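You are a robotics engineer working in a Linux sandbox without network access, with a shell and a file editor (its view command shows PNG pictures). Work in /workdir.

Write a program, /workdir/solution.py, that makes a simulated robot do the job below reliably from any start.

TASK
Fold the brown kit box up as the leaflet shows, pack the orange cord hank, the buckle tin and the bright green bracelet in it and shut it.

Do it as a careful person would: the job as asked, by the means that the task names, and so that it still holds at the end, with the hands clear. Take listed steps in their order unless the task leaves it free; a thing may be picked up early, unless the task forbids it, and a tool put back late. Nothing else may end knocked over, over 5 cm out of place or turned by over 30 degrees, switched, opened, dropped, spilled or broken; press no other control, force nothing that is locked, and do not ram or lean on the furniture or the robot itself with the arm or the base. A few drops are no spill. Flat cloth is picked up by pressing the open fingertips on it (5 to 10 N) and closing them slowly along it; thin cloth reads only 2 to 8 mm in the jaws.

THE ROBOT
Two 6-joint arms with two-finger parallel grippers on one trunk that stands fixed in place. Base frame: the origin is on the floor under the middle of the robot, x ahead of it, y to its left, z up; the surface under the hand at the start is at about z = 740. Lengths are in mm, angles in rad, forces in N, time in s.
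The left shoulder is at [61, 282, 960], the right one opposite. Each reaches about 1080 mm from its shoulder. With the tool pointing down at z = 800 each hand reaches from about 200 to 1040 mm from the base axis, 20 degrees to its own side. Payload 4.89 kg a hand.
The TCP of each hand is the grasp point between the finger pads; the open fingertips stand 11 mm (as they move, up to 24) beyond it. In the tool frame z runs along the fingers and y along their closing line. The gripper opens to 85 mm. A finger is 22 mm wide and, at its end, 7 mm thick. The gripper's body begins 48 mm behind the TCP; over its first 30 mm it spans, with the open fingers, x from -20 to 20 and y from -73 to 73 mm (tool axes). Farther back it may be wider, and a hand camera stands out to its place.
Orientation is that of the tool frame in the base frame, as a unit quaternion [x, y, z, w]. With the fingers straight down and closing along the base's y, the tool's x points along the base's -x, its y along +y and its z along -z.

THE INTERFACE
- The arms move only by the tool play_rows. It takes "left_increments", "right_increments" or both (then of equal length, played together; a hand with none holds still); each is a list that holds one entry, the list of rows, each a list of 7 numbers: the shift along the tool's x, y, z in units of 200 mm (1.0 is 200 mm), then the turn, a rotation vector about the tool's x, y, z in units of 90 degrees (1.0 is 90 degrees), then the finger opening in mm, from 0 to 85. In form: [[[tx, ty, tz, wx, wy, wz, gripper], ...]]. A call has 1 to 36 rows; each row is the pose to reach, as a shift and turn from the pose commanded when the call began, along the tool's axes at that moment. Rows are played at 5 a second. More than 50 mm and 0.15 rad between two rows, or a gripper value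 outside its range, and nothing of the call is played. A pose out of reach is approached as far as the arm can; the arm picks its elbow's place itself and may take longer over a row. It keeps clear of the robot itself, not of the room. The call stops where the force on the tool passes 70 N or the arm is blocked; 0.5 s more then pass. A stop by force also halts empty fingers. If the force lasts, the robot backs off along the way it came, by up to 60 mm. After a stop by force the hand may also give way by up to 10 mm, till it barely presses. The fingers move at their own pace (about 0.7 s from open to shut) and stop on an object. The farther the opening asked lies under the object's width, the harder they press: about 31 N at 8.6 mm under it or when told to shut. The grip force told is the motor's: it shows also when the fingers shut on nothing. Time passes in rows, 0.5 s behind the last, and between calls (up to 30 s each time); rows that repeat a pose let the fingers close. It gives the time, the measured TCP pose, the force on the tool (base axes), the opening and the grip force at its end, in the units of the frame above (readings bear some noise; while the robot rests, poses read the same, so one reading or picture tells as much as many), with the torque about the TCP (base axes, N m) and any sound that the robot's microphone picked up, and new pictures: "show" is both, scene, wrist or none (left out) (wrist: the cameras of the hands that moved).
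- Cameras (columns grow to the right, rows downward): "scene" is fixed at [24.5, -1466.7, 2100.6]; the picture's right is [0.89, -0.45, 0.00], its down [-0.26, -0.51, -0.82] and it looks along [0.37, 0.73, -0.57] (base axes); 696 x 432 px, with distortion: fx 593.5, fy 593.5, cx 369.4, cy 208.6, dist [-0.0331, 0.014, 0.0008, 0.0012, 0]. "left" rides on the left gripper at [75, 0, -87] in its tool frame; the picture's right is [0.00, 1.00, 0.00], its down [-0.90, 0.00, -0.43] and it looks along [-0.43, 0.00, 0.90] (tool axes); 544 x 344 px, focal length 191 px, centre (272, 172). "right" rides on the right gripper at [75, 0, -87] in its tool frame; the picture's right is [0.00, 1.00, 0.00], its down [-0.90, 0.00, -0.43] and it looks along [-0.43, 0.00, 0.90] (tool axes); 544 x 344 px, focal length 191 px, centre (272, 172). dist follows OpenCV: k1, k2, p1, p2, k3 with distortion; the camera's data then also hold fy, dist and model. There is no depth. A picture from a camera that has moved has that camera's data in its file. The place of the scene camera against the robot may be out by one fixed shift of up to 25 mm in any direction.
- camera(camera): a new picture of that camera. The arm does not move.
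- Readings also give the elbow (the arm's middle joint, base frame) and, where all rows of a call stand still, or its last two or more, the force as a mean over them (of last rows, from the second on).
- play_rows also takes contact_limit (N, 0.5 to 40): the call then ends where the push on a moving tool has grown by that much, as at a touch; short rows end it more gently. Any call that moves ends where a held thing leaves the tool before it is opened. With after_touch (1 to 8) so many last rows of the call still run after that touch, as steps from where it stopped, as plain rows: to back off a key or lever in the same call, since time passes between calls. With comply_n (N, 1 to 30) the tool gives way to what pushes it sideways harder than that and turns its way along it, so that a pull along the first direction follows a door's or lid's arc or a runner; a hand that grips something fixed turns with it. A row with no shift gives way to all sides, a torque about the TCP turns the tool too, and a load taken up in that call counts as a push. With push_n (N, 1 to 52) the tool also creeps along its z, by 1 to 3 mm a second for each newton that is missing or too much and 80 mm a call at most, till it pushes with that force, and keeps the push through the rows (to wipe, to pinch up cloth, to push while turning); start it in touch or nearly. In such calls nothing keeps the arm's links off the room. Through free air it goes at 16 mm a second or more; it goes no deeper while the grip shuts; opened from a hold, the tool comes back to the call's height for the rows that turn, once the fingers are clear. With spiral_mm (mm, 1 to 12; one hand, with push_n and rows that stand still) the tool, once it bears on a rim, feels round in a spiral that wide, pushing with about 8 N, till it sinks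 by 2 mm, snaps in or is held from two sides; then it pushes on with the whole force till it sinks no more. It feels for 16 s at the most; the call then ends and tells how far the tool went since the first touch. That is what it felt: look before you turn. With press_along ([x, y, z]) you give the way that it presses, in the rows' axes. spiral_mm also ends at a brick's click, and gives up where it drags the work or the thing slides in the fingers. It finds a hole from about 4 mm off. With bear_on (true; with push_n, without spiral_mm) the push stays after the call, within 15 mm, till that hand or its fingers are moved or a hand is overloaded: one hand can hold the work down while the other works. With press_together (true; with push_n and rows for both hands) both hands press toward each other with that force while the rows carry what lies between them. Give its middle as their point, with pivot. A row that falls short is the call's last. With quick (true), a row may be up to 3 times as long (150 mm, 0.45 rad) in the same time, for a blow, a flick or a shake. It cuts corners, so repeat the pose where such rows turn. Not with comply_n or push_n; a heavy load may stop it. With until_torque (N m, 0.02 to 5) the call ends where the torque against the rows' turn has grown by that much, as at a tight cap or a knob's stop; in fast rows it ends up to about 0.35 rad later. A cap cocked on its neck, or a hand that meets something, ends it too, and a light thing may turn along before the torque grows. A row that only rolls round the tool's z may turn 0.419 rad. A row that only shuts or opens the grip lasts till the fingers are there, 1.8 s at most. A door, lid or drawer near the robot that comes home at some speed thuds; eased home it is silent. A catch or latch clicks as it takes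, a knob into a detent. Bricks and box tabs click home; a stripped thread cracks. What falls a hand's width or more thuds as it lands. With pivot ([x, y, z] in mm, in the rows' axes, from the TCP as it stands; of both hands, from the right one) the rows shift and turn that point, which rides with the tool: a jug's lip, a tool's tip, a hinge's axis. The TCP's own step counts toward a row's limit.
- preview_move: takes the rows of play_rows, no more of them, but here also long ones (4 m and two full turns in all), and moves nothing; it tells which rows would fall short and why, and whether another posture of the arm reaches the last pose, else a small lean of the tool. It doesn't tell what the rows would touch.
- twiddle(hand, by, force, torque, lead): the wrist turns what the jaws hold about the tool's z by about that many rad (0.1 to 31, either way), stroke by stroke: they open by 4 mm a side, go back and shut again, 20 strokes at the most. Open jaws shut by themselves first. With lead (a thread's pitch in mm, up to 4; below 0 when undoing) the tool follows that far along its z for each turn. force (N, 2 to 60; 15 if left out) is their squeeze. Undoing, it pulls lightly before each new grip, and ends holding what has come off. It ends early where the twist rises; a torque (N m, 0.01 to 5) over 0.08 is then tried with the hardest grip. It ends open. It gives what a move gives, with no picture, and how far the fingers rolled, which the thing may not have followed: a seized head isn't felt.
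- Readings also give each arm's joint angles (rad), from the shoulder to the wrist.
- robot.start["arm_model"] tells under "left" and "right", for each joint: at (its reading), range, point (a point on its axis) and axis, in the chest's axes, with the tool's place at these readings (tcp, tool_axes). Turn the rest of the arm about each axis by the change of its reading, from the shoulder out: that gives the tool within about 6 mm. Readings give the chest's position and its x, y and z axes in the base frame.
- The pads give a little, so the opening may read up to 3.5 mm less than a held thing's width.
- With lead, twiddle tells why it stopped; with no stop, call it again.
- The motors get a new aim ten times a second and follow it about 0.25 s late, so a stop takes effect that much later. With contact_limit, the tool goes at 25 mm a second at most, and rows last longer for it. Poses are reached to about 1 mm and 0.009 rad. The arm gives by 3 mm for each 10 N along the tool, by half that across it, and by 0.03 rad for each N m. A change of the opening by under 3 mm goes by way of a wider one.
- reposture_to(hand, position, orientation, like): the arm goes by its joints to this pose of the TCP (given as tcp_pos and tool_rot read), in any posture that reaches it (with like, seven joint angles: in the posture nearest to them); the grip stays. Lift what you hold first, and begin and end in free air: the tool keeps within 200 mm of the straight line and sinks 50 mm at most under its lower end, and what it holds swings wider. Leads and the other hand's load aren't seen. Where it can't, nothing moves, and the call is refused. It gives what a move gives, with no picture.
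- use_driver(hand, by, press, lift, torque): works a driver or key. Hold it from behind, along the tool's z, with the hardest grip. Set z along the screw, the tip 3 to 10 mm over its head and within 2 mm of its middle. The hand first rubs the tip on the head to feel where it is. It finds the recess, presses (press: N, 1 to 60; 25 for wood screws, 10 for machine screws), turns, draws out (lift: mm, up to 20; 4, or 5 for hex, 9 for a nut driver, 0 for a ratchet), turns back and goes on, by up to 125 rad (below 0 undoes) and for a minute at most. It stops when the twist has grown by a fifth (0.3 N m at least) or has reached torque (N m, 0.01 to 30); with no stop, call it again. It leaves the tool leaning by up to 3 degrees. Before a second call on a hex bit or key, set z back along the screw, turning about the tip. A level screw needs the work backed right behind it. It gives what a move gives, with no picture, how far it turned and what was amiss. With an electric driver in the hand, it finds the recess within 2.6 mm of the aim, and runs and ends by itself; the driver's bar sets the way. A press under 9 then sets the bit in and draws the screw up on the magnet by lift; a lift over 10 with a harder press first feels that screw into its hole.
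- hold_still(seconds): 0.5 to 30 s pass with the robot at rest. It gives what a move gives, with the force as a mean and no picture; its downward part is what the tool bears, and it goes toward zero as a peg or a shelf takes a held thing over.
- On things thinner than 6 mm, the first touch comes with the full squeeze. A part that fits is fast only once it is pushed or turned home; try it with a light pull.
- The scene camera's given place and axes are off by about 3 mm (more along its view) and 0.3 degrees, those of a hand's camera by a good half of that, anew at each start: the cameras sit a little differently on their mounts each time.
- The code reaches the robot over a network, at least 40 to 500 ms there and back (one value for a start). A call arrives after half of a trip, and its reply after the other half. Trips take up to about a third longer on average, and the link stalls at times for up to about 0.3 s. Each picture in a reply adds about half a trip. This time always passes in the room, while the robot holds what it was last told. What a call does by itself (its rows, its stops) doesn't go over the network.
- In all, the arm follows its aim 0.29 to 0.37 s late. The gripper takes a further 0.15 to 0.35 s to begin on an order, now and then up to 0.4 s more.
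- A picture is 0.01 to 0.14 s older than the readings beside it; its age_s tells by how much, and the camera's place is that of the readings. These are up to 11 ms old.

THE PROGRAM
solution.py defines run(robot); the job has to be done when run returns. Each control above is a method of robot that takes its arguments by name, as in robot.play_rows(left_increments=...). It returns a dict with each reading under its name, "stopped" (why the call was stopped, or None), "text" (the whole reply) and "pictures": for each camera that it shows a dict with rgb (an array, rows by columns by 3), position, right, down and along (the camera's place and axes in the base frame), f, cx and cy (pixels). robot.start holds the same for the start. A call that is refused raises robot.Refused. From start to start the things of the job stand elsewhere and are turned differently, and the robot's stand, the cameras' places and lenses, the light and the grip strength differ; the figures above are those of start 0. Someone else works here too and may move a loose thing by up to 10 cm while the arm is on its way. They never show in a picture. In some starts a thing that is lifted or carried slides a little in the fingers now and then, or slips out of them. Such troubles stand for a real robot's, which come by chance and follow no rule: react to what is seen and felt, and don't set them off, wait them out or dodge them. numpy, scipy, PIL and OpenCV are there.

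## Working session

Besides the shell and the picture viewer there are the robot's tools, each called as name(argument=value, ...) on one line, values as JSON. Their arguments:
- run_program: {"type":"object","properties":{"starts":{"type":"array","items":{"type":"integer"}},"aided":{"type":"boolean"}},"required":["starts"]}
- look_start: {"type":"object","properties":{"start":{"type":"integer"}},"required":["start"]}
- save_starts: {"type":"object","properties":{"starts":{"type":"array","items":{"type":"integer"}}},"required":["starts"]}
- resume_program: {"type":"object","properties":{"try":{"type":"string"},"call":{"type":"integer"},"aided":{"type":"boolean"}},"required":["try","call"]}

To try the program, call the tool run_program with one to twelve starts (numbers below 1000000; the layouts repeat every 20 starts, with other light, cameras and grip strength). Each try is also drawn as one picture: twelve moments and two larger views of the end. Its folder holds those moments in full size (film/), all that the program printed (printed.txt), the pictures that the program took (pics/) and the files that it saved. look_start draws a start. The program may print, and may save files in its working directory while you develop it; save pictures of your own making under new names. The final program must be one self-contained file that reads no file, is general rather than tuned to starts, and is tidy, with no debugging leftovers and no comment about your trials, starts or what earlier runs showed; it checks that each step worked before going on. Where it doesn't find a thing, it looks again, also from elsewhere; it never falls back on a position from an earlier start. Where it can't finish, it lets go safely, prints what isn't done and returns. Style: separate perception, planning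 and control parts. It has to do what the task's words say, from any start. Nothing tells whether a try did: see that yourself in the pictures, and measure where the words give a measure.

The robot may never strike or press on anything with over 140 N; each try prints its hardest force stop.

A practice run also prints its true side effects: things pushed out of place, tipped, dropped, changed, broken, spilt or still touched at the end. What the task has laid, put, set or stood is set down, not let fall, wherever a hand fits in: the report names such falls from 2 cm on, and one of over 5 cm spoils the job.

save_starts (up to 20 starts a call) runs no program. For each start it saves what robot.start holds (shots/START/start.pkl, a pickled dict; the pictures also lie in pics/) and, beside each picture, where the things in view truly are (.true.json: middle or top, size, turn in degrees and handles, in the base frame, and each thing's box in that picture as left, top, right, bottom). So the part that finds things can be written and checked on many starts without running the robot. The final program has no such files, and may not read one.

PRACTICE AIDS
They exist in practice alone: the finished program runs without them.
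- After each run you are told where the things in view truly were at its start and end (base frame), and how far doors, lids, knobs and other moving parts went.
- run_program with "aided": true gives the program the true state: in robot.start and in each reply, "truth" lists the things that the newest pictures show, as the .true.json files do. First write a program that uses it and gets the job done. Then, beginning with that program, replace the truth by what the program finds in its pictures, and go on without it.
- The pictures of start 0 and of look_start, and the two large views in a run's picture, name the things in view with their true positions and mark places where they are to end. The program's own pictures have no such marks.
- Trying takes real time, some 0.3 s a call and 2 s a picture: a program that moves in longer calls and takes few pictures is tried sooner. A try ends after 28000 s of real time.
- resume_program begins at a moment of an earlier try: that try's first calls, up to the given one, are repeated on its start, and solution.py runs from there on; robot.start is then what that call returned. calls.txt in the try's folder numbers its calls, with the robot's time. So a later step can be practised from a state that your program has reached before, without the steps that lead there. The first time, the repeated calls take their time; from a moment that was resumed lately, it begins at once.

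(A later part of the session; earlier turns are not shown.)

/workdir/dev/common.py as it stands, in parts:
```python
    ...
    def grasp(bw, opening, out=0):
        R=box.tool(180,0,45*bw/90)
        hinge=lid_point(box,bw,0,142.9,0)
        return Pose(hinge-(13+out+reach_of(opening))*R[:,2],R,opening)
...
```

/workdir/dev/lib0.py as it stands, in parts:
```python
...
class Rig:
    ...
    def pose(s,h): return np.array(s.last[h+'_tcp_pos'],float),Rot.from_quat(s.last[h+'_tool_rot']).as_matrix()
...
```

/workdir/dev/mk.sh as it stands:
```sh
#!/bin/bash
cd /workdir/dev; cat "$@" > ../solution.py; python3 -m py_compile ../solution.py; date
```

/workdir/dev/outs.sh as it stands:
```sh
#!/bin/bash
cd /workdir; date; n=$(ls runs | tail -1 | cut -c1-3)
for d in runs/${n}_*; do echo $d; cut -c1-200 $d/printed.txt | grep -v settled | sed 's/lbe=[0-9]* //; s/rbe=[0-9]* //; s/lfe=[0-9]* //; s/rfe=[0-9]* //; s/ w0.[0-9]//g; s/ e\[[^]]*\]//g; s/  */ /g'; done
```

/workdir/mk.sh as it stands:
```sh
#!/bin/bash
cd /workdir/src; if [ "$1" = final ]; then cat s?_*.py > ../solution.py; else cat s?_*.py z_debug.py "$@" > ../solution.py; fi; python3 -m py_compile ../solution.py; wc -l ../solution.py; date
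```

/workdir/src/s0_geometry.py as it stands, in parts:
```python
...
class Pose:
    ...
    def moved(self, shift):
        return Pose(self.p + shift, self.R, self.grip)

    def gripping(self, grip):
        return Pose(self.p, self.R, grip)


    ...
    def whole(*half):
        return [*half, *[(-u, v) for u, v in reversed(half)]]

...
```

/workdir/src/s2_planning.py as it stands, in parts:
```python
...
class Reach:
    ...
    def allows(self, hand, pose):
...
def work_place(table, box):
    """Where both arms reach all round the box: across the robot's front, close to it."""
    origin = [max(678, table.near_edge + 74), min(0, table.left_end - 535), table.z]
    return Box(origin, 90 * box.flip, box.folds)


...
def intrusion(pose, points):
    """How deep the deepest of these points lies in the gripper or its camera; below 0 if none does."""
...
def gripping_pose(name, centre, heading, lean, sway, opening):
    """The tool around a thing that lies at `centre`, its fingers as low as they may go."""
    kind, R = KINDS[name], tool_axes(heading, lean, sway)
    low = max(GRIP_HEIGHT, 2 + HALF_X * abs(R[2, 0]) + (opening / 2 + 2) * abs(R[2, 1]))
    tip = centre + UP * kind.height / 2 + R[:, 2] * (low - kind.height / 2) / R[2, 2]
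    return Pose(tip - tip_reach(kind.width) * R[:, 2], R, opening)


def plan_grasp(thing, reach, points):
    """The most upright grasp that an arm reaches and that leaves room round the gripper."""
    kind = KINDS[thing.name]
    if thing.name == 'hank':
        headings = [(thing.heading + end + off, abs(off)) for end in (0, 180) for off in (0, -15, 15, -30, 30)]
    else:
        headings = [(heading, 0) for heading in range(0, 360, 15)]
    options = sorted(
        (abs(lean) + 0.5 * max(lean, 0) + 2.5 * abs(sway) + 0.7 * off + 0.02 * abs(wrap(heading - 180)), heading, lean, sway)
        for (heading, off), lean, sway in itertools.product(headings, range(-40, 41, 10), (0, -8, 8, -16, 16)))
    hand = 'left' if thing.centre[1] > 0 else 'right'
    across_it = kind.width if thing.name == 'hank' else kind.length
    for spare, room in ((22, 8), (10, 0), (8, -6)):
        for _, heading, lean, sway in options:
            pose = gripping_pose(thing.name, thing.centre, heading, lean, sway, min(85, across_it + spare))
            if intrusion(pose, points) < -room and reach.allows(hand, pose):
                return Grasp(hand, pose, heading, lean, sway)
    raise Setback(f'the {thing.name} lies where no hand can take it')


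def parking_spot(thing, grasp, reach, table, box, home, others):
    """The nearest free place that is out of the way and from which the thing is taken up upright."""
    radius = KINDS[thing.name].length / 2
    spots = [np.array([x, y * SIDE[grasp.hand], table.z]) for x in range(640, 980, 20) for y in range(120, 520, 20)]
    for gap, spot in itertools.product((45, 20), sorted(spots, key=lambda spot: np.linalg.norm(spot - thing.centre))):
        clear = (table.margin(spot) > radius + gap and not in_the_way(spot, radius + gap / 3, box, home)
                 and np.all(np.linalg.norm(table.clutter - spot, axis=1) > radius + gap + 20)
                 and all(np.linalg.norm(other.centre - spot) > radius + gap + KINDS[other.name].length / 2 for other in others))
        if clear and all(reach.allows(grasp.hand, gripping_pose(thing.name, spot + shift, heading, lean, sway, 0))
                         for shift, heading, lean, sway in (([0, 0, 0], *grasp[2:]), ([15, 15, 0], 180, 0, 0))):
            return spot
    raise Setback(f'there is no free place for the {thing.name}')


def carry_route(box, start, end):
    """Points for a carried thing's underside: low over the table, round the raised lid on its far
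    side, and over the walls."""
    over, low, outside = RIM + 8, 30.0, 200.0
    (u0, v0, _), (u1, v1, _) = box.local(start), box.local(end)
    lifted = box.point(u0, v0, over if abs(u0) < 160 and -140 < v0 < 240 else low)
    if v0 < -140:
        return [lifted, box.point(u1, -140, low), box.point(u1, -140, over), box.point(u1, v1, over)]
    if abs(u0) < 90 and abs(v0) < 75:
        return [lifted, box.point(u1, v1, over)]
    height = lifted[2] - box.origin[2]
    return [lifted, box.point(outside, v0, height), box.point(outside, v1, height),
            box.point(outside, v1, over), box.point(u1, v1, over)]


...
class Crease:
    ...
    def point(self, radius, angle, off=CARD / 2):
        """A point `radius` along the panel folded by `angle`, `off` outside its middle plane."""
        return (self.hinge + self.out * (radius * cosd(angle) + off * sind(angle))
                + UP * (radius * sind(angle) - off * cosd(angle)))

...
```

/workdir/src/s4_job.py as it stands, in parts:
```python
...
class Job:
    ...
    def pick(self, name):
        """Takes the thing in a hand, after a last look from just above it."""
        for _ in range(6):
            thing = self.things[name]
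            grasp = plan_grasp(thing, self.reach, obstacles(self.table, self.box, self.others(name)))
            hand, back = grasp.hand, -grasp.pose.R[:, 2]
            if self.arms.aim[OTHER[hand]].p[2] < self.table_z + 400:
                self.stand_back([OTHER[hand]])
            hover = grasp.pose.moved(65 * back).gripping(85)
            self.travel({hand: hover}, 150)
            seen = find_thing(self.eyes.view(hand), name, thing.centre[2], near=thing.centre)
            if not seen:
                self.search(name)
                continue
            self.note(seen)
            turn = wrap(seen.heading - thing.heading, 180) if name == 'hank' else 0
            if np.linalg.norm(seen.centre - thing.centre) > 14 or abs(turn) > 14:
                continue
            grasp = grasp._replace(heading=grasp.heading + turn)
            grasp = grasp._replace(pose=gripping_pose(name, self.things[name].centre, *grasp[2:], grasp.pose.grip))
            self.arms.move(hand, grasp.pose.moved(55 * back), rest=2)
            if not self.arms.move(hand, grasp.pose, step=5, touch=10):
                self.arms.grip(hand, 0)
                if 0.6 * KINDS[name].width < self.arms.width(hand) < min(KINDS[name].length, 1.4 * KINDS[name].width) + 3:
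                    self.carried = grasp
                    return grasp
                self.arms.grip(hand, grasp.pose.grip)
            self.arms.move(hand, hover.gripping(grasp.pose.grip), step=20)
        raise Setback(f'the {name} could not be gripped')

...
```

```bash
cd /workdir && cat src/s1_perception.py
```

```text
# ======================================================================================
# Perception: the table, the box and the things, from the hand cameras
# ======================================================================================

MAP_STEP = 2.0
MAP_X, MAP_Y = np.arange(400, 1250, MAP_STEP), np.arange(-750, 750, MAP_STEP)


def log_colours(picture):
    return np.log(cv2.GaussianBlur(picture['rgb'].astype(np.float32), (0, 0), 0.5) + 12)


def table_tint(picture):
    """The table's colour in this camera: what is clearly bluer than the black gripper."""
    logs = log_colours(picture)
    warmth = logs[..., 0] - logs[..., 2]
    return np.median(logs[warmth <= max(np.median(warmth[-12:]) - 0.2, warmth.min())], axis=0)


def sample(image, pixels, outside=np.nan):
    """Values of `image` at an array of pixel places."""
    pixels = pixels.astype(np.float32)
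    return cv2.remap(image.astype(np.float32), pixels[..., 0], pixels[..., 1], cv2.INTER_LINEAR,
                     borderMode=cv2.BORDER_CONSTANT, borderValue=outside)


def disc(radius):
    return cv2.getStructuringElement(cv2.MORPH_ELLIPSE, (2 * radius + 1,) * 2)


class View:
    """A hand camera's picture, its colours told against the table's."""

    def __init__(self, picture, hand, tint, mount):
        self.hand, self.mount = hand, mount
        self.position, self.f = np.array(picture['position'], float), picture['f']
        self.axes = np.array([picture['right'], picture['down'], picture['along']], float)
        self.centre = np.array([picture['cx'], picture['cy']]) - 0.5
        logs = log_colours(picture) - tint
        self.warmth = logs[..., 0] - logs[..., 2]
        self.green = logs[..., 1] - (logs[..., 0] + logs[..., 2]) / 2
        self.light = logs.mean(2)
        self.contrast = np.exp(logs[..., 0]) - np.exp(logs[..., 2] + 0.36)
        self.table = (self.warmth < 0.17) & (np.abs(self.green) < 0.12)
        self.card = (self.warmth > 0.63) & (self.warmth < 1.25) & (np.abs(self.green - 0.04) < 0.09)
        dark = (self.light < -0.55) & (np.abs(self.warmth - 0.35) < 0.17) & (self.green < 0.09)
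        self.hidden = cv2.dilate(cv2.morphologyEx(dark.astype(np.uint8), cv2.MORPH_OPEN, disc(2)), disc(3)) > 0
        self.evidence = np.where(self.card, 1.0, np.where(self.hidden, 0.0, -1.0)).astype(np.float32)

    def project(self, points):
        """Pixel places of points; `mount` is the camera's small shift and turn on its bracket."""
        local = (points - self.position) @ self.axes.T - self.mount[:3]
        local = local + np.cross(local, np.radians(self.mount[3:]))
        return self.centre + self.f * local[..., :2] / np.maximum(local[..., 2:], 10.0)

    def from_above(self, image, xs, ys, z, outside=0.0):
        """`image` laid out on the level plane at height `z`; rows go with x, columns with y."""
        x, y = np.meshgrid(xs, ys, indexing='ij')
        return sample(image, self.project(np.dstack([x, y, np.full_like(x, z)])), outside)

    def silhouette(self, faces):
        mask = np.zeros(self.card.shape, np.uint8)
        corners = np.round(self.project(np.vstack(faces)) * 8).astype(np.int32)
        for polygon in np.split(corners, np.cumsum([len(face) for face in faces])[:-1]):
            cv2.fillPoly(mask, [polygon], 1, shift=3)
        return mask


def outline_samples(panel, spacing=4.0):
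    """Points along a panel's outline (flat), the way it runs there, and which are off its crease."""
    points, ways = [], []
    corners = np.array([(u, v, 0.0) for u, v in panel.outline])
    for a, b in zip(corners, np.roll(corners, -1, axis=0)):
        length = np.linalg.norm(b - a)
        for part in np.arange(2.5, length - 2.0, spacing) / length:
            points.append(a + part * (b - a))
            ways.append((b - a) / length)
    return np.array(points), np.array(ways), (np.array(points) - [*panel.hinge, 0]) @ towards(panel.out) > 1


SAMPLES = {name: outline_samples(panel) for name, panel in PANELS.items()}


def edge_points(box):
    """The outline samples of all panels in the base frame, as [face, sample], and their ways."""
    points, ways = [], []
    for name, (R, shift) in box.frames().items():
        flat, way, _ = SAMPLES[name]
        points.append([flat @ R.T + shift + z * R[:, 2] for z in (-CARD / 2, CARD / 2)])
        ways.append(way @ R.T)
    return np.concatenate(points, axis=1), np.vstack(ways)


def across(view, points, ways):
    """Pixel places of points on an edge, and the unit normals to the edge in the picture."""
    pixels = view.project(points)
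    run = view.project(points + ways) - pixels
    return pixels, run[..., ::-1] * [1, -1] / np.maximum(np.linalg.norm(run, axis=-1, keepdims=True), 1e-6)


def agreement(views, box):
    """Card pixels within the box's silhouette, less those that show something else."""
    faces = box.faces()
    return sum(float(view.evidence[view.silhouette(faces) > 0].sum()) for view in views)


def varied(box, loose, change):
    """The box with its x, y, heading and `loose` folds changed by these amounts."""
    folds = {name: box.folds[name] + angle for name, angle in zip(loose, change[3:])}
    return Box(box.origin + [*change[:2], 0], box.heading + change[2], box.folds | folds)


def climb(views, box, loose=(), steps=(32, 16, 8, 4, 2)):
    """Moves and folds the model, step by step, for as long as it covers the card better."""
    best = agreement(views, box)
    ways = np.diag([1.0, 1.0, 0.4] + [2.0] * len(loose))
    for step in steps:
        better = True
        while better:
            better = False
            for change in (*(step * ways), *(-step * ways)):
                trial = varied(box, loose, change)
                score = agreement(views, trial)
                if score > best + 2:
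                    box, best, better = trial, score, True
    return best, box


Matches = namedtuple('Matches', 'face index normal seen expected')


def match_edges(view, box, span):
    """Pairs points of the model's silhouette with the edge of the card within `span` pixels."""
    points, ways = edge_points(box)
    pixels, normals = across(view, points, ways)
    mask = view.silhouette(box.faces())
    normal = np.vstack([normals[0], -normals[0]])
    index = np.tile(np.arange(len(ways)), 2)
    face = (np.sum((pixels[1] - pixels[0])[index] * normal, axis=1) > 0).astype(int)
    pixel = pixels[face, index]

    def profile(image, offsets):
        return sample(image, pixel[:, None] + np.multiply.outer(offsets, normal).swapaxes(0, 1))

    cover = profile(mask, np.array([-4, -2, 2, 3.5, 5.5]))
    offsets = np.arange(-span - 3, span + 3.1, 0.5)
    keep = (cover[:, :2] > 0.9).all(1) & (cover[:, 2:] < 0.1).all(1) & (profile(view.hidden, offsets) == 0).all(1)
    if not keep.any():
        return Matches(face[keep], index[keep], normal[keep], pixel[keep], 0)
    face, index, normal, pixel = face[keep], index[keep], normal[keep], pixel[keep]
    windows = np.lib.stride_tricks.sliding_window_view
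    warmth, contrast = (windows(profile(image, offsets), 13, axis=1) for image in (view.warmth, view.contrast))
    inside, outside = warmth[..., :5].mean(2), warmth[..., -5:].mean(2)
    fits = (inside > 0.62) & (outside < 0.6) & (inside - outside > 0.13)
    sharp = np.minimum(warmth[..., 3:6].mean(2), 0.8) - warmth[..., 7:10].mean(2)
    best = np.argmax(np.where(fits, sharp, -1), axis=1)
    rows = np.arange(len(best))
    step = contrast[rows, best]
    high, low = step[:, :4].mean(1, keepdims=True), step[:, -4:].mean(1, keepdims=True)
    share = np.clip((step[:, 3:10] - low) / np.maximum(high - low, 0.02), 0, 1)
    offset = offsets[best + 6] + 0.5 * share.sum(1) - 1.75
    found = fits[rows, best]
    return Matches(face[found], index[found], normal[found], (pixel + offset[:, None] * normal)[found], len(best))


def fit_edges(views, box, loose=(), calibrate=False):
    """Fits the box's place and `loose` folds to the card's edges, and with `calibrate` also the
    cameras' mounts. Returns the box and the share of its visible outline that was found."""
    mounts = list({view.hand: view.mount for view in views}.values()) if calibrate else []
    spread = np.array([5.0, 5.0, 2.0] + [6.0] * len(loose) + [1.5, 1.5, 1.5, 0.15, 0.15, 0.15] * len(mounts))
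    change = np.concatenate([np.zeros(3 + len(loose)), *mounts])

    def misses(change):
        for mount, values in zip(mounts, change[3 + len(loose):].reshape(-1, 6)):
            mount[:] = values
        points = edge_points(varied(box, loose, change))[0]
        return np.concatenate([np.sum((view.project(points[m.face, m.index]) - m.seen) * m.normal, axis=1)
                               for view, m in zip(views, matches)])

    for span in (6, 3, 2):
        matches = [match_edges(view, varied(box, loose, change), span) for view in views]
        for _ in range(4):
            slopes = np.column_stack([misses(change + 0.01 * way) for way in np.eye(len(change))])
            miss = misses(change)
            slopes = (slopes - miss[:, None]) / 0.01
            weighted = slopes.T / (1 + (3 * miss / span) ** 2)
            change = change - np.linalg.solve(weighted @ slopes + np.diag(spread ** -2),
                                              weighted @ miss + change / spread ** 2)
    found = np.sum(np.abs(misses(change)) < 1.2) / max(60, sum(m.expected for m in matches))
    return varied(box, loose, change), found


def search_box(views, table, folds):
    """The box's rough place, from no earlier guess: the model is tried in all headings on the
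    largest patch of card over the table."""
    card = sum(view.from_above(view.card, MAP_X, MAP_Y, table.z) for view in views) > 0.5
    count, _, stats, centres = cv2.connectedComponentsWithStats((card & table.top).astype(np.uint8))
    if count < 2:
        return None
    column, row = centres[1 + np.argmax(stats[1:, cv2.CC_STAT_AREA])]
    middle = np.array([MAP_X[int(row)], MAP_Y[int(column)], table.z])
    trials = [Box(middle - 50 * towards(heading), heading, folds) for heading in range(5, 360, 15)]
    trials = sorted(trials, key=lambda box: -agreement(views, box))[:6]
    return max((climb(views, box, steps=(24, 10, 4, 2)) for box in trials), key=lambda pair: pair[0])[1]


def locate_box(views, box, loose=()):
    """The box's place and `loose` folds, from a guess; also the share of its outline found."""
    fitted, found = fit_edges(views, box, loose)
    if found < 0.75:
        fitted = climb(views, box)[1]
    for name in loose:
        expected = box.folds[name]
        angle = max(np.arange(0.0, 130.0, 6.0), key=lambda angle: (
            agreement(views, fitted.folded({name: angle})) - 1.5 * abs(angle - expected)))
        if abs(angle - fitted.folds[name]) > 9:
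            fitted = fitted.folded({name: angle})
    if len(loose) and found < 0.75:
        fitted = climb(views, fitted, loose, steps=(4, 2))[1]
    return fit_edges(views, fitted, loose)


def fold_by_outline(views, box, name, angles):
    """Of `angles`, the fold at which the panel's cut edges lie on the clearest edges in the
    pictures. This also tells panels that stand in front of other card."""
    flat, way, cut = SAMPLES[name]
    scores = []
    for angle in angles:
        R, shift = box.folded({name: angle}).frames()[name]
        steps = []
        for view in views:
            pixels, normals = across(view, flat[cut] @ R.T + shift, way[cut] @ R.T)
            line = pixels[:, None] + np.multiply.outer(np.arange(-3, 3.1), normals).swapaxes(0, 1)
            step = np.ptp(sample(view.light, line), axis=1) + np.ptp(sample(view.warmth, line), axis=1)
            steps += list(np.minimum(step, 0.5)[(sample(view.hidden, line) == 0).all(1)])
        scores.append(sum(steps) / (len(steps) + 8))
    return angles[int(np.argmax(scores))]


class Table:
    """The table top: its height, its extent, and the foot of whatever large stands on it."""

    def __init__(self, views, z):
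        def seen(images):
            return np.max([view.from_above(image, MAP_X, MAP_Y, z) for view, image in zip(views, images)], 0) > 0.5

        self.z = z
        bare = cv2.morphologyEx(seen(view.table for view in views).astype(np.uint8), cv2.MORPH_OPEN, disc(3))
        count, labels, stats, _ = cv2.connectedComponentsWithStats(bare)
        cells = cv2.findNonZero(np.isin(labels, 1 + np.nonzero(stats[1:, cv2.CC_STAT_AREA] > 2500)[0]).astype(np.uint8))
        if cells is None:
            raise Setback('the table is not to be seen')
        self.top = cv2.fillConvexPoly(np.zeros_like(bare), cv2.convexHull(cells), 1) > 0
        self.inset = MAP_STEP * cv2.distanceTransform(np.pad(self.top, 1).astype(np.uint8), cv2.DIST_L2, 3)[1:-1, 1:-1]
        rows, columns = np.nonzero(self.top)
        self.near_edge = MAP_X[rows.min()]
        self.left_end = MAP_Y[columns[MAP_X[rows] < 900].max()]
        pale = seen((view.warmth > 0.2) & (view.warmth < 0.6) & (view.light > -0.1) for view in views)
        pale = cv2.morphologyEx((pale & (self.inset > 10) & (bare == 0)).astype(np.uint8), cv2.MORPH_CLOSE, disc(3))
        rows, columns = np.nonzero(cv2.morphologyEx(pale, cv2.MORPH_OPEN, np.ones((5, 35), np.uint8))[::4, ::4])
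        self.clutter = np.column_stack([MAP_X[4 * rows], MAP_Y[4 * columns], np.full(len(rows), z)])

    def margin(self, p):
        """How far a point lies within the table's edge."""
        return self.inset[np.abs(MAP_X - p[0]).argmin(), np.abs(MAP_Y - p[1]).argmin()]


def thing_mask(view, name):
    """The pixels that have this thing's colour."""
    orange, green = (view.warmth > 1.15) & (view.green < 0.02), (view.green > 0.25) & (view.warmth < 0.6)
    if name == 'tin':
        return (view.warmth > 0.25) & (view.warmth < 0.63) & ~green & ~view.hidden
    return orange if name == 'hank' else green


def find_thing(view, name, z, near=None, within=160.0):
    """The thing as this picture shows it, whole and lying at height `z`, or None."""
    kind, step = KINDS[name], 2.0 if near is None else 1.0
    xs, ys = (MAP_X, MAP_Y) if near is None else (np.arange(c - within, c + within, step) for c in near[:2])
    level = z + kind.height * (0.8 if name == 'tin' else 0.55)
    mask = (view.from_above(thing_mask(view, name), xs, ys, level) > 0.5).astype(np.uint8)
    ground = view.from_above(view.table | view.card, xs, ys, level)
    hidden = view.from_above(view.hidden, xs, ys, level, outside=1.0)
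    mask = cv2.morphologyEx(mask, cv2.MORPH_CLOSE, disc(int(3 / step)))
    if name == 'tin':
        mask = cv2.morphologyEx(mask, cv2.MORPH_OPEN, disc(int(8 / step)))
    found = []
    for contour in cv2.findContours(mask, cv2.RETR_EXTERNAL, cv2.CHAIN_APPROX_NONE)[0]:
        if len(contour) * step < 100:
            continue
        body = cv2.fillConvexPoly(np.zeros_like(mask), cv2.convexHull(contour), 1)
        rows, columns = np.nonzero(body)
        points = np.column_stack([xs[rows], ys[columns]])
        ways = np.linalg.eigh(np.cov(points.T))[1][:, ::-1]
        length, width = np.ptp(points @ ways, axis=0)
        ring = (cv2.dilate(body, disc(int(11 / step))) > cv2.dilate(body, disc(int(5 / step))))
        odd = abs(length - kind.length) + abs(width - kind.width)
        if odd < 28 and length > 0.85 * kind.length and ground[ring].mean() > 0.6 and hidden[ring].mean() < 0.15:
            found.append((odd, Thing(name, np.array([*points.mean(0), z]), heading_of(ways[:, 0]))))
    return min(found, key=lambda pair: pair[0])[1] if found else None


class Eyes:
    """Takes pictures, and keeps what is known of each hand camera."""

    def __init__(self, robot):
        self.robot = robot
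        self.tints = {}
        self.mounts = {hand: np.zeros(6) for hand in HANDS}

    def view(self, hand):
        picture = self.robot.camera(camera=hand)['pictures'][hand]
        if hand not in self.tints:
            self.tints[hand] = table_tint(picture)
        return View(picture, hand, self.tints[hand], self.mounts[hand])

    def views(self, hands=HANDS):
        return [self.view(hand) for hand in hands]
```

```bash
cd /workdir && cat dev/dry.py dev/dryall.sh outs.sh; ls; ls dev; ls runs 2>/dev/null | tail -5
```

```text
import json,pickle,time,sys,glob,traceback,inspect,collections
exec(''.join(open(f).read() for f in sorted(glob.glob('/workdir/src/s?_*.py'))))
WHY=[0]
exec(open('/workdir/src/s2_planning.py').read().replace('                return abs(wrap(np.degrees(angles[-1])))','                WHY[0]=(int(wrap(np.degrees(angles[-1]))),int(self.table.left_end-points[4,1]))\n                return abs(wrap(np.degrees(angles[-1])))').replace('        worst = np.inf','        worst = np.inf; WHY[0]=0'))
np.set_printoptions(precision=0,suppress=True,linewidth=200)
NAMES={'hank':'orange cord hank','tin':'buckle tin','bracelet':'bright green bracelet'}
class Fake:
    class Refused(Exception): pass
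    def __init__(s,d): s.start=d; s.p={h:Pose(d[h+'_tcp_pos'],Rot.from_quat(d[h+'_tool_rot']).as_matrix(),85) for h in HANDS}; s.bad=collections.Counter(); s.rows=0; s.ex={}
    def rep(s):
        o={'stopped':None}; fn=[f.function for f in inspect.stack(0)]
        for h,p in s.p.items():
            o[h+'_tcp_pos']=p.p; o[h+'_tool_rot']=Rot.from_matrix(p.R).as_quat(); w=p.grip; F=np.zeros(3)
            if 'catch_edge' in fn: F=15*p.R[:,0]
            if 'bend_back' in fn: w=max(w,3)
            if ('pick' in fn or 'put' in fn) and w==0: w=KINDS[CUR[0]].width
            o[h+'_gripper_width']=w; o[h+'_wrist_force']=F
        return o
    def hold_still(s,seconds): return s.rep()
    def play_rows(s,**k):
        for h in HANDS:
            if h+'_increments' not in k: continue
            a=prev=s.p[h]; rows=k[h+'_increments'][0]; assert len(rows)<=36
            for i,r in enumerate(rows):
                b=Pose(a.p+a.R@np.array(r[:3])*200,a.R@Rot.from_rotvec(np.array(r[3:6])*np.pi/2).as_matrix(),r[6]); assert 0<=r[6]<=85,r
                assert np.linalg.norm(b.p-prev.p)<50 and np.linalg.norm(Rot.from_matrix(b.R.T@prev.R).as_rotvec())<.15
                if JOB.reach and (i%4==0 or i==len(rows)-1) and not JOB.reach.allows(h,b):
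                    key=(h[0],'/'.join([f.function for f in inspect.stack(0) if f.function not in('play_rows','_send','play','move','travel','<lambda>','persist','<module>')][:2])); s.bad[key]+=1; s.ex[key]=(*b.tip.astype(int).tolist(),WHY[0])
                prev=b
            s.p[h]=b
        s.rows+=len(rows)+3
        return s.rep()
CUR=['tin']
for st in map(int,sys.argv[1:]):
    d=pickle.load(open(f'shots/{st}/start.pkl','rb')); T={}
    for c in ('scene','left','right'):
        for t in json.load(open(f'shots/{st}/pics/000_{c}.true.json'))['things']: T[t['name']]=t
    views=[View(d['pictures'][h],h,table_tint(d['pictures'][h]),np.zeros(6)) for h in HANDS]
    TH={n:Thing(n,np.array([*T[k]['centre'][:2],740.]),T[k]['yaw']) for n,k in NAMES.items()}
    B0=Box([*T['brown kit box']['centre'][:2],740],T['brown kit box']['yaw']+90)
    search_box=lambda *a:B0; locate_box=lambda v,b,l=():(b,1); fit_edges=lambda v,b,**k:(b,1); fold_by_outline=lambda *a:93
    find_thing=lambda v,n,z,near=None:TH[n]
    rb=Fake(d); JOB=type('x',(),{'reach':None}); JOB=Job(rb); JOB.eyes.view=lambda h:views[HANDS.index(h)]; log=[]
    def pick(n,f=JOB.pick): CUR[0]=n; g=f(n); log.append(f'{n[0]}{np.round(g[2:])}'); return g
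    def put(n,place,route,turn=0.,f=JOB.put): TH[n]=Thing(n,place,TH[n].heading+turn); f(n,place,route,turn); log.append(f'>{place[:2]}')
    JOB.pick=pick; JOB.put=put; t0=time.time()
    try:
        for w,step in JOB.steps(): step()
    except Exception: print(traceback.format_exc()[-160:])
    print(st,JOB.box.origin[:2],JOB.box.flip,'clutter',len(JOB.table.clutter),''.join(log),'%ds'%(rb.rows/5),{k:(n,rb.ex[k]) for k,n in rb.bad.items()},'cpu%d'%(time.time()-t0),flush=True)
cd /workdir; python3 dev/dry.py 0 1 2 3 4 5 6 7 8 9 > tmp/d1.txt 2>&1 & python3 dev/dry.py 10 11 12 13 14 15 16 17 18 19 > tmp/d2.txt 2>&1; wait; cat tmp/d1.txt tmp/d2.txt | sed "s/array//g; s/\. / /g; s/\.\]/]/g; s/  */ /g; s/'//g" | cut -c1-420
__pycache__
dev
mk.sh
pics
runs
shots
solution.py
src
start0
tmp
common.py
ctl.py
dbg.py
dry.py
dryall.sh
e1.py
e10.py
e11.py
e12.py
e13.py
e14.py
e15.py
e2.py
e3.py
e4.py
e5.py
e6.py
e7.py
e8.py
e9.py
kin.py
lib0.py
mk.sh
mont.py
o.sh
out.sh
outs.sh
ov.py
plan.py
stats.py
t1.py
t2.py
t3.py
tmpl.py
031_start4
032_start4
033_start4
034_start4
035_start4cat: outs.sh: No such file or directory
```

```bash
cd /workdir && python3 - <<'E'
import re
p='src/s2_planning.py'; s=open(p).read()
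s=s.replace("table.near_edge + 74)","table.near_edge + 66)")
s=s.replace("""    return [lifted, box.point(outside, v0, height), box.point(outside, v1, height),
            box.point(outside, v1, over), box.point(u1, v1, over)]""","""    round_lid = [box.point(outside, v0, height), box.point(outside, 65, height)] if v0 > 65 else []
    return [lifted, *round_lid, box.point(155, 0, height), box.point(155, 0, over), box.point(u1, v1, over)]""")
s=s.replace("""            if intrusion(pose, points) < -room and reach.allows(hand, pose):""","""            if intrusion(pose, points) < -room and reach.allows(hand, pose) and reach.allows(hand, hovering(pose)):""")
s=s.replace("""def plan_grasp(thing""","""def hovering(pose):
    \"\"\"Drawn back from a grasp and wide open, so that the camera sees the thing whole.\"\"\"
    return pose.moved(-65 * pose.R[:, 2]).gripping(85)


def plan_grasp(thing""")
s=s.replace("""        if clear and all(reach.allows(grasp.hand, gripping_pose(thing.name, spot + shift, heading, lean, sway, 0))
                         for shift, heading, lean, sway in (([0, 0, 0], *grasp[2:]), ([15, 15, 0], 180, 0, 0))):""","""        if clear and all(reach.allows(grasp.hand, hovering(gripping_pose(thing.name, spot + shift, *turn, 0)))
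                         for shift, turn in ((0, grasp[2:]), ([15, 15, 0], (180, 0, 0)))):""")
open(p,'w').write(s)
p='src/s4_job.py'; s=open(p).read()
s=s.replace("hover = grasp.pose.moved(65 * back).gripping(85)","hover = hovering(grasp.pose)")
open(p,'w').write(s)
E
bash dev/dryall.sh; cat dev/outs.sh
```

```text
0 [678 0] 1 clutter 842 b[180 0 0]>[708 -4]t[180 0 0]>[636 -8]h[129 -10 0]>[880 420]h[129 0 0]>[678 49] 564s {(l, catch_edge/fold): (18, (803, 205, 747, (-173, 243))), (l, fold/fold_each): (32, (797, 220, 824, (-174, 230))), (l, watch/stands): (2, (797, 220, 850, (-174, 230))), (r, pick/pick): (1, (941, -225, 890, 0))} cpu3
1 [678 0] -1 clutter 1161 b[180 0 0]>[ 820 -380]t[180 0 0]>[ 660 -400]b[180 0 0]>[708 4]t[180 0 0]>[636 8]h[249 0 0]>[678 -49] 590s {(r, catch_edge/fold): (18, (803, -205, 747, (-173, 930))), (r, fold/fold_each): (32, (797, -220, 824, (-174, 943))), (r, watch/stands): (2, (797, -220, 850, (-174, 943)))} cpu4
2 [678 0] 1 clutter 962 t[180 0 0]>[ 760 -280]b[180 0 0]>[708 -4]t[180 0 0]>[636 -8]h[155 -10 8]>[880 420]h[155 0 0]>[678 49] 585s {(l, catch_edge/fold): (18, (803, 205, 747, (-173, 242))), (l, fold/fold_each): (32, (797, 220, 824, (-174, 228))), (l, watch/stands): (2, (797, 220, 850, (-174, 228)))} cpu5
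3 [696 0] -1 clutter 831 t[180 0 0]>[ 720 -400]b[180 10 0]>[ 940 -280]b[180 0 0]>[726 4]t[180 0 0]>[654 8]h[-116 0 0]>[696 -49] 587s {(r, catch_edge/fold): (18, (821, -204, 747, (-173, 921))), (r, fold/fold_each): (32, (815, -219, 824, (-175, 935))), (r, watch/stands): (2, (815, -219, 850, (-175, 935))), (r, pick/pick): (1, (957, -112, 890, 0)), (r, carry/put): (1, (968, -112, 753, 0))} cpu4
4 [678 0] 1 clutter 679 h[133 0 0]>[900 380]b[180 0 0]>[708 -4]t[ 75 -10 0]>[ 920 -240]t[180 0 0]>[636 -8]h[133 0 0]>[678 49] 589s {(l, catch_edge/fold): (18, (803, 205, 747, (-173, 197))), (l, fold/fold_each): (32, (797, 220, 824, (-174, 184))), (l, watch/stands): (2, (797, 220, 850, (-174, 184)))} cpu5
5 [678 0] 1 clutter 690 b[180 0 0]>[ 920 -200]t[180 0 0]>[ 780 -240]b[180 0 0]>[708 -4]t[180 0 0]>[636 -8]h[164 0 0]>[678 49] 586s {(l, catch_edge/fold): (18, (803, 204, 747, (-173, 298))), (l, fold/fold_each): (32, (797, 219, 824, (-174, 284))), (l, watch/stands): (2, (797, 219, 850, (-174, 284)))} cpu4
6 [678 -1] -1 clutter 585 t[180 0 0]>[ 760 -360]h[164 10 0]>[940 340]b[180 0 0]>[708 3]t[180 0 0]>[636 7]h[164 0 0]>[678 -50] 590s {(r, catch_edge/fold): (18, (803, -206, 747, (-173, 876))), (r, fold/fold_each): (32, (797, -221, 824, (-174, 890))), (r, watch/stands): (2, (797, -221, 850, (-174, 890)))} cpu4
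7 [690 0] -1 clutter 439 t[180 0 0]>[ 780 -360]b[ 30 -10 0]>[ 940 -280]b[180 0 0]>[720 4]t[180 0 0]>[648 8]h[ 93 -10 0]>[940 480]h[93 0 0]>[690 -49] 611s {(r, catch_edge/fold): (18, (815, -205, 747, (-173, 979))), (r, fold/fold_each): (32, (809, -220, 824, (-175, 993))), (r, watch/stands): (2, (809, -220, 850, (-175, 993)))} cpu4
8 [678 0] 1 clutter 673 t[180 0 0]>[ 860 -240]b[180 0 0]>[708 -4]t[180 0 0]>[636 -8]h[254 0 0]>[678 49] 568s {(l, catch_edge/fold): (18, (803, 205, 747, (-173, 246))), (l, fold/fold_each): (32, (797, 220, 824, (-174, 232))), (l, watch/stands): (2, (797, 220, 850, (-174, 232)))} cpu3
9 [678 0] 1 clutter 887 t[180 0 0]>[ 760 -240]b[180 0 0]>[708 -4]t[180 0 0]>[636 -8]h[-96 0 0]>[678 49] 567s {(l, catch_edge/fold): (18, (803, 205, 747, (-173, 292))), (l, fold/fold_each): (32, (797, 220, 824, (-174, 278))), (l, watch/stands): (2, (797, 220, 850, (-174, 278)))} cpu3
10 [678 0] 1 clutter 1019 t[180 0 0]>[ 880 -220]b[180 0 0]>[708 -4]t[180 0 0]>[636 -8]h[224 0 0]>[678 49] 568s {(l, catch_edge/fold): (18, (803, 205, 747, (-173, 291))), (l, fold/fold_each): (32, (797, 220, 824, (-174, 278))), (l, watch/stands): (2, (797, 220, 850, (-174, 278)))} cpu4
11 [688 0] -1 clutter 741 t[180 0 0]>[ 780 -360]b[180 0 0]>[718 4]t[180 0 0]>[646 8]h[265 0 0]>[688 -49] 567s {(r, catch_edge/fold): (18, (813, -205, 747, (-173, 971))), (r, fold/fold_each): (32, (807, -220, 824, (-174, 985))), (r, watch/stands): (2, (807, -220, 850, (-174, 985)))} cpu4
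12 [678 -1] 1 clutter 484 h[-112 0 0]>[900 360]b[180 0 0]>[708 -5]t[180 0 0]>[636 -9]h[-112 0 0]>[678 48] 569s {(l, catch_edge/fold): (18, (803, 204, 747, (-173, 192))), (l, fold/fold_each): (32, (797, 219, 824, (-174, 179))), (l, watch/stands): (2, (797, 219, 850, (-174, 179)))} cpu4
13 [698 0] 1 clutter 539 b[180 0 0]>[ 800 -240]b[180 0 0]>[728 -4]t[180 0 0]>[656 -8]h[200 0 0]>[698 49] 566s {(l, catch_edge/fold): (18, (823, 205, 747, (-174, 238))), (l, fold/fold_each): (32, (817, 220, 824, (-175, 224))), (l, watch/stands): (2, (817, 220, 850, (-175, 224)))} cpu4
14 [678 0] 1 clutter 397 b[180 0 0]>[ 920 -300]h[223 0 0]>[920 360]b[180 0 0]>[708 -4]t[180 0 0]>[636 -8]h[223 0 0]>[678 49] 592s {(l, catch_edge/fold): (18, (803, 205, 747, (-173, 193))), (l, fold/fold_each): (32, (797, 220, 824, (-174, 180))), (l, watch/stands): (2, (797, 220, 850, (-174, 180)))} cpu4
15 [678 -3] -1 clutter 751 b[180 0 0]>[ 760 -420]t[180 0 0]>[ 660 -460]b[180 0 0]>[708 1]t[180 0 0]>[636 5]h[ 37 -10 0]>[820 360]h[217 0 0]>[678 -52] 616s {(r, catch_edge/fold): (18, (803, -208, 747, (-174, 876))), (r, fold/fold_each): (32, (797, -223, 824, (-175, 889))), (r, watch/stands): (2, (797, -223, 850, (-175, 889)))} cpu4
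16 [678 0] 1 clutter 614 t[180 0 0]>[ 760 -280]b[180 0 0]>[708 -4]t[180 0 0]>[636 -8]h[155 0 0]>[678 49] 564s {(l, catch_edge/fold): (18, (803, 205, 747, (-173, 290))), (l, fold/fold_each): (32, (797, 220, 824, (-174, 276))), (l, watch/stands): (2, (797, 220, 850, (-174, 276)))} cpu4
17 [690 0] 1 clutter 1277 b[ 45 -40 0]>[ 940 -340]b[180 0 0]>[720 -4]t[180 0 0]>[648 -8]h[207 20 0]>[900 480]h[207 0 0]>[690 49] 591s {(l, catch_edge/fold): (18, (815, 205, 747, (-173, 290))), (l, fold/fold_each): (32, (809, 220, 824, (-175, 276))), (l, watch/stands): (2, (809, 220, 850, (-175, 276)))} cpu5
18 [678 0] 1 clutter 846 t[180 0 0]>[ 760 -320]b[ 30 -20 0]>[ 920 -200]b[180 0 0]>[708 -4]t[180 0 0]>[636 -8]h[347 -10 0]>[940 440]h[167 0 0]>[678 49] 615s {(l, catch_edge/fold): (18, (803, 205, 747, (-173, 289))), (l, fold/fold_each): (32, (797, 220, 824, (-174, 276))), (l, watch/stands): (2, (797, 220, 850, (-174, 276)))} cpu6
19 [682 0] 1 clutter 293 b[ 75 -10 0]>[ 940 -280]b[180 0 0]>[712 -4]t[180 0 0]>[640 -8]h[171 0 0]>[682 49] 570s {(r, pick/pick): (1, (952, -147, 831, 0)), (l, catch_edge/fold): (18, (807, 205, 747, (-173, 291))), (l, fold/fold_each): (32, (801, 220, 824, (-174, 278))), (l, watch/stands): (2, (801, 220, 849, (-174, 278)))} cpu4
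#!/bin/bash
cd /workdir; date; n=$(ls runs | tail -1 | cut -c1-3)
for d in runs/${n}_*; do echo $d; cut -c1-200 $d/printed.txt | grep -v settled | sed 's/lbe=[0-9]* //; s/rbe=[0-9]* //; s/lfe=[0-9]* //; s/rfe=[0-9]* //; s/ w0.[0-9]//g; s/ e\[[^]]*\]//g; s/  */ /g'; done
```

```bash
cd /workdir && ./mk.sh
```

```text
1592 ../solution.py
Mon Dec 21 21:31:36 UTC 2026
```

run_program(starts=[4,1], aided=true)

```text
start 4: the program ran to its end; ended at 889 s after 362 calls; force stops 0; side effects: none; picture: runs/036_start4/film.png
truly, at the start (base frame, mm): brown kit box middle [810.0, -25.0, 741.0], turned 7.0 degrees; orange cord hank middle [893.0, 331.0, 750.0], turned -47.0 degrees; brown kit box inside top [809.0, -24.0, 743.0], turned 7.0 degrees; buckle tin middle [967.0, -237.0, 749.0], turned -52.0 degrees; bright green bracelet middle [784.0, -339.0, 749.0], turned -34.0 degrees; brown kit box left lid wing middle [686.0, 159.0, 741.0], turned to 0.0 degrees (shut 90.0, open 0.0); brown kit box left back ear middle [688.0, 60.0, 741.0], turned to 0.0 degrees (shut 90.0, open 0.0); brown kit box left side middle [700.0, -39.0, 741.0], turned to 0.0 degrees (shut 90.0, open 0.0); brown kit box lid middle [785.0, 168.0, 741.0], turned to 0.0 degrees (shut 90.0, open 0.0); brown kit box lid flap middle [774.0, 258.0, 741.0], turned to 0.0 degrees (shut 90.0, open 0.0); brown kit box back wall middle [797.0, 74.0, 741.0], turned to -0.0 degrees (shut 90.0, open 0.0); brown kit box left front ear middle [713.0, -141.0, 741.0], turned to -0.0 degrees (shut 90.0, open 0.0)
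truly, at the end (base frame, mm): brown kit box middle [671.0, -119.0, 741.0], turned -1.0 degrees; orange cord hank middle [675.0, -65.0, 753.0], turned 1.0 degrees; brown kit box inside top [672.0, -117.0, 743.0], turned -1.0 degrees; buckle tin middle [630.0, -113.0, 752.0], turned -53.0 degrees; bright green bracelet middle [703.0, -114.0, 752.0], turned -35.0 degrees; brown kit box lid flap middle [674.0, 39.0, 921.0], turned to 56.9 degrees (shut 90.0, open 0.0); brown kit box left lid wing middle [593.0, 6.0, 850.0], turned to 94.2 degrees (shut 90.0, open 0.0); brown kit box wall top middle [670.0, -192.0, 789.0], turned to 90.0 degrees (shut 90.0, open 0.0); brown kit box lid middle [674.0, 20.0, 840.0], turned to 21.2 degrees (shut 90.0, open 0.0); brown kit box front wall middle [670.0, -196.0, 765.0], turned to 89.4 degrees (shut 90.0, open 0.0); brown kit box inner wall middle [670.0, -188.0, 765.0], turned to 89.1 degrees (shut 90.0, open 0.0); brown kit box right lid wing middle [755.0, 4.0, 850.0], turned to 93.1 degrees (shut 90.0, open 0.0); brown kit box left side middle [585.0, -117.0, 765.0], turned to 90.1 degrees (shut 90.0, open 0.0)
truly, parts that move: brown kit box left lid wing turns from 90 (shut) to 0 (open) degrees: 0 at the start, -0.4 to 160 on the way, 94.2 at the end; brown kit box left back ear turns from 90 (shut) to 0 (open) degrees: 0 at the start, -54.2 to 164.4 on the way, 92.8 at the end; brown kit box left side turns from 90 (shut) to 0 (open) degrees: 0 at the start, -0.3 to 153.6 on the way, 90.1 at the end; brown kit box lid turns from 90 (shut) to 0 (open) degrees: 0 at the start, -0.3 to 44.2 on the way, 21.2 at the end; brown kit box lid flap turns from 90 (shut) to 0 (open) degrees: 0 at the start, 0 to 97.2 on the way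, 56.9 at the end; brown kit box back wall turns from 90 (shut) to 0 (open) degrees: -0 at the start, -0.7 to 72.2 on the way, 44.9 at the end; brown kit box left front ear turns from 90 (shut) to 0 (open) degrees: -0 at the start, -54.3 to 165.6 on the way, 89.6 at the end; brown kit box right back ear turns from 90 (shut) to 0 (open) degrees: 0 at the start, -68 to 162.5 on the way, 91 at the end
bracelet right [180   0   0] w 63.7
#247 634s box l [673.7   6.1] 90.0 q0.61 err[ 1.7 10.1] -0.0 t0 
#256 654s thing bracelet r [704.3   3. ] err[1.3 2. ] z752 tilt0
#259 658s box lr [673.3   2. ] 90.9 q0.51 err[1.4 6. ] 0.9 t0 
#259 658s box lr [673.3   2. ] 90.9 q0.52 err[1.4 6. ] 0.9 t0 
#262 664s box l [674.    5.9] 89.9 q0.61 err[2.  9.9] -0.1 t0 
#265 670s thing tin r [ 968. -233.] err[1. 4.] z749 tilt0
#268 677s picked tin right [ 75 -10   0] w 49.3
#277 693s thing tin r None true [919.0, -243.0, 749.0] tilt0
#282 704s thing tin r [ 921.1 -241.2] err[2.1 1.8] z749 tilt0
#285 711s picked tin right [180   0   0] w 49.2
#286 711s box l [673.7   5.9] 89.9 q0.61 err[1.7 9.9] -0.1 t0 
#295 732s thing tin r [630.5   1.6] err[0.5 1.6] z752 tilt0
#298 736s box lr [673.4   1.4] 91.0 q0.53 err[1.5 5.4] 1.0 t0 
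#298 736s box lr [673.4   1.4] 91.0 q0.53 err[1.5 5.4] 1.0 t0 
#301 741s box l [673.8   6. ] 90.0 q0.61 err[ 1.8 10. ] -0.0 t0 
#303 746s thing hank l [898.2 382. ] err[-0.8  2. ] z750 tilt0 -1
#306 753s picked hank left [134.   0.   0.] w 28.7
#307 753s box r [673.3   0.1] 91.1 q0.73 err[1.4 4.1] 1.1 t0 
#316 775s thing hank l [676.4  50.1] err[1.4 0.1] z753 tilt0 1
#319 778s box lr [673.8   2.3] 90.9 q0.53 err[1.9 6.3] 0.9 t0 
#319 778s box lr [673.8   2.3] 90.9 q0.53 err[1.9 6.3] 0.9 t0 
#322 784s box l [674.7   6.2] 90.0 q0.60 err[ 2.7 10.2] -0.0 t0 
#325 790s thing bracelet r [702.4   3.4] err[-0.6  2.4] z752 tilt0
#325 790s thing tin r [630.5   1.4] err[-0.5  1.4] z752 tilt0
#325 790s thing hank r [674.6  51.6] err[-0.4  1.6] z753 tilt0 1
#329 797s box lr [668.7   2.8] 89.1 q0.37 err[-3.4  6.7] -0.9 t0 
#329 797s box lr [668.7   2.7] 89.0 q0.38 err[-3.5  6.6] -1.0 t0 
#332 804s box l [673.6   6.3] 89.9 q0.61 err[ 1.5 10.3] -0.1 t0 
#337 812s box l [675.    3.9] 88.9 q0.55 err[ 1.7 18. ] -0.1 t0 
#337 812s box l [675.   4.] 88.8 q0.55 err[ 1.7 18. ] -0.2 t0 
#358 880s box lr [703.5 -30.7] 48.0 q0.13 err[-35.   87.4] -41.0 t0 bw:11 lid:89 flap:48 |bw=45 iw=89 lbe=93 lfe=90 llw=94 ls=90 lid=21 lf=57 rbe=91 rlw=93 wt=90
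#358 880s box lr [836.4  77.3] -7.4 q0.09 err[215.9 138.8] -96.4 t0 bw:44 lid:89 flap:130 |bw=45 iw=89 lbe=93 lfe=90 llw=94 ls=90 lid=21 lf=57 rbe=91 rlw=93 wt=90
#361 885s box l [ 664.5 -110.2] -1.6 q0.82 err[ 8.6 -6.8] -90.6 t0 bw:67 lid:108 flap:90 |bw=45 iw=89 lbe=93 lfe=90 llw=94 ls=90 lid=21 lf=57 rbe=91 rlw=93 wt=90
The box is folded, packed and shut.
#362 889s end fw=89 iw=89 lfe=90 llw=94 ls=90 lid=21 lf=57 rlw=93 wt=90 cpu 30

start 1: the program ran to its end; ended at 1142 s after 473 calls; force stops 0; side effects: none; picture: runs/036_start1/film.png
truly, at the start (base frame, mm): brown kit box middle [751.0, 109.0, 741.0], turned -156.0 degrees; orange cord hank middle [881.0, 345.0, 750.0], turned 69.0 degrees; brown kit box inside top [752.0, 108.0, 743.0], turned -156.0 degrees; buckle tin middle [665.0, -174.0, 749.0], turned -18.0 degrees; bright green bracelet middle [827.0, -306.0, 749.0], turned 65.0 degrees; brown kit box right lid wing middle [740.0, -113.0, 741.0], turned to 0.0 degrees (shut 90.0, open 0.0); brown kit box inner wall middle [688.0, 250.0, 741.0], turned to 0.0 degrees (shut 90.0, open 0.0); brown kit box wall top middle [699.0, 225.0, 741.0], turned to -0.0 degrees (shut 90.0, open 0.0); brown kit box right front ear middle [609.0, 158.0, 741.0], turned to -0.0 degrees (shut 90.0, open 0.0); brown kit box front wall middle [710.0, 201.0, 741.0], turned to -0.0 degrees (shut 90.0, open 0.0); brown kit box right back ear middle [691.0, -27.0, 741.0], turned to 0.0 degrees (shut 90.0, open 0.0); brown kit box lid flap middle [867.0, -152.0, 741.0], turned to 0.0 degrees (shut 90.0, open 0.0); brown kit box lid middle [830.0, -69.0, 741.0], turned to 0.0 degrees (shut 90.0, open 0.0); brown kit box right side middle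 [650.0, 64.0, 741.0], turned to 0.0 degrees (shut 90.0, open 0.0); brown kit box left front ear middle [810.0, 247.0, 741.0], turned to -0.0 degrees (shut 90.0, open 0.0); brown kit box back wall middle [792.0, 18.0, 741.0], turned to -0.0 degrees (shut 90.0, open 0.0)
truly, at the end (base frame, mm): brown kit box middle [679.0, 179.0, 741.0], turned -175.0 degrees; orange cord hank middle [683.0, 133.0, 757.0], turned 4.0 degrees; brown kit box inside top [679.0, 177.0, 743.0], turned -175.0 degrees; buckle tin middle [637.0, 180.0, 752.0], turned -13.0 degrees; bright green bracelet middle [709.0, 184.0, 752.0], turned 69.0 degrees; brown kit box lid flap middle [686.0, 103.0, 931.0], turned to -46.9 degrees (shut 90.0, open 0.0); brown kit box right lid wing middle [604.0, 103.0, 844.0], turned to 91.8 degrees (shut 90.0, open 0.0); brown kit box lid middle [687.0, 92.0, 847.0], turned to 55.9 degrees (shut 90.0, open 0.0); brown kit box left lid wing middle [767.0, 118.0, 844.0], turned to 91.6 degrees (shut 90.0, open 0.0); brown kit box wall top middle [672.0, 252.0, 788.0], turned to 94.2 degrees (shut 90.0, open 0.0); brown kit box right side middle [593.0, 171.0, 765.0], turned to 91.1 degrees (shut 90.0, open 0.0); brown kit box front wall middle [672.0, 255.0, 765.0], turned to 89.4 degrees (shut 90.0, open 0.0); brown kit box inner wall middle [673.0, 248.0, 765.0], turned to 85.0 degrees (shut 90.0, open 0.0); brown kit box right back ear middle [627.0, 100.0, 764.0], turned to 90.2 degrees (shut 90.0, open 0.0)
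truly, parts that move: brown kit box right lid wing turns from 90 (shut) to 0 (open) degrees: 0 at the start, -0.2 to 159.3 on the way, 91.8 at the end; brown kit box inner wall turns from 90 (shut) to 0 (open) degrees: 0 at the start, 0 to 108.7 on the way, 85 at the end; brown kit box wall top turns from 90 (shut) to 0 (open) degrees: -0 at the start, -0 to 98.9 on the way, 94.2 at the end; brown kit box right front ear turns from 90 (shut) to 0 (open) degrees: -0 at the start, -63 to 168.3 on the way, 89.8 at the end; brown kit box front wall turns from 90 (shut) to 0 (open) degrees: -0 at the start, -0 to 90.9 on the way, 89.4 at the end; brown kit box right back ear turns from 90 (shut) to 0 (open) degrees: 0 at the start, -63 to 168.6 on the way, 90.2 at the end; brown kit box lid flap turns from 90 (shut) to 0 (open) degrees: 0 at the start, -69.1 to 109.6 on the way, -46.9 at the end; brown kit box lid turns from 90 (shut) to 0 (open) degrees: 0 at the start, -0.4 to 94.1 on the way, 55.9 at the end
4 750s thing hank l [881.2 343.4] err[ 0.2 -1.6] z750 tilt0 1
#317 757s picked hank left [250.   0.   0.] w 28.9
#318 757s box r [676.1  -1.7] -89.9 q0.77 err[-0.9  4.7] 0.1 t0 
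#326 774s thing hank l [681.9 -39.8] err[4.9 0.2] z757 tilt90 -0
#329 778s box lr [676.5   0.1] -89.9 q0.83 err[-0.5  2.9] 0.1 t0 
#332 784s thing bracelet l [706.6   2.6] err[-0.4 -3.4] z752 tilt0
#332 784s thing tin l [635.2   7.6] err[ 0.2 -1.4] z752 tilt0
#332 784s thing hank l [678.2 -42.1] err[ 1.2 -2.1] z757 tilt90 -0
#336 790s box lr [675.2   0.8] -89.8 q0.59 err[-1.8  2.2] 0.2 t0 
#341 797s box r [673.3   0.7] -90.1 q0.66 err[-3.6  2.3] -0.1 t0 
#351 827s >>  row 4 (right hand): the held thing left the tool
#364 865s box lr [677.1   7.1] -90.2 q0.94 err[0.1 0.9] -0.2 t0 bw:51 lid:59 flap:15 |fw=89 iw=84 lfe=90 llw=93 lid=56 lf=17 rbe=91 rfe=90 rlw=94 rs=91 wt=95
#369 875s box lr [676.2   6.7] -89.8 q0.60 err[-0.8  1.3] 0.2 t0 
#373 881s box r [676.7   7.7] -90.1 q0.94 err[-0.3  0.3] -0.1 t0 
#377 893s >>  row 12 (right hand): the held thing left the tool
#385 913s >>  row 9 (right hand): the held thing left the tool
#398 949s box lr [679.2   9.4] -89.6 q0.93 err[0.2 0.6] -0.6 t0 bw:51 lid:60 flap:-3 |fw=89 iw=85 lfe=90 llw=92 lid=57 rbe=90 rfe=90 rlw=93 rs=91 wt=94
#403 960s box lr [678.    9.4] -89.6 q0.64 err[-1.   0.6] -0.6 t0 
#407 966s box r [678.6   9.5] -89.6 q0.93 err[-0.4  0.5] -0.6 t0 
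#411 978s >>  row 12 (right hand): the held thing left the tool
#419 998s >>  row 9 (right hand): the held thing left the tool
#432 1035s box lr [681.8  93.9] -86.9 q0.85 err[0.8 1.1] 0.1 t0 bw:49 lid:58 flap:145 |bw=50 fw=89 iw=85 llw=92 lid=56 lf=-46 rbe=90 rfe=90 rlw=92 rs=91 wt=94
#438 1046s box lr [678.  112.6] -87.9 q0.19 err[ -2.3 -17.7] -0.9 t0 
#438 1046s box lr [680.4  93.8] -86.9 q0.50 err[-0.7  1.1] 0.1 t0 
#441 1054s box l [681.7  92.7] -86.8 q0.73 err[0.6 2.3] 0.2 t0 
#445 1062s box r [675.8 116.5] -86.9 q0.33 err[ -4.  -21.7] 0.1 t0 
#445 1062s box r [708.3 100.5] 150.5 q0.06 err[ 18.2 -21. ] -122.5 t0 
#448 1067s box r [680.4  93.9] -86.7 q0.88 err[-0.6  1.1] 0.3 t0 
#452 1081s >>  row 12 (right hand): the held thing left the tool
#471 1137s box lr [679.8 177.7] -84.7 q0.86 err[0.7 1.4] 0.3 t0 bw:49 lid:58 flap:142 |bw=50 fw=89 iw=85 llw=92 lid=56 lf=-47 rbe=90 rfe=90 rlw=92 rs=91 wt=94
Stopped while shutting the lid: the lid does not stay shut. Not done: shutting the lid
#473 1142s end fw=89 iw=85 lfe=90 llw=92 lid=56 lf=-47 rbe=90 rfe=90 rlw=92 rs=91 wt=94 cpu 25
```

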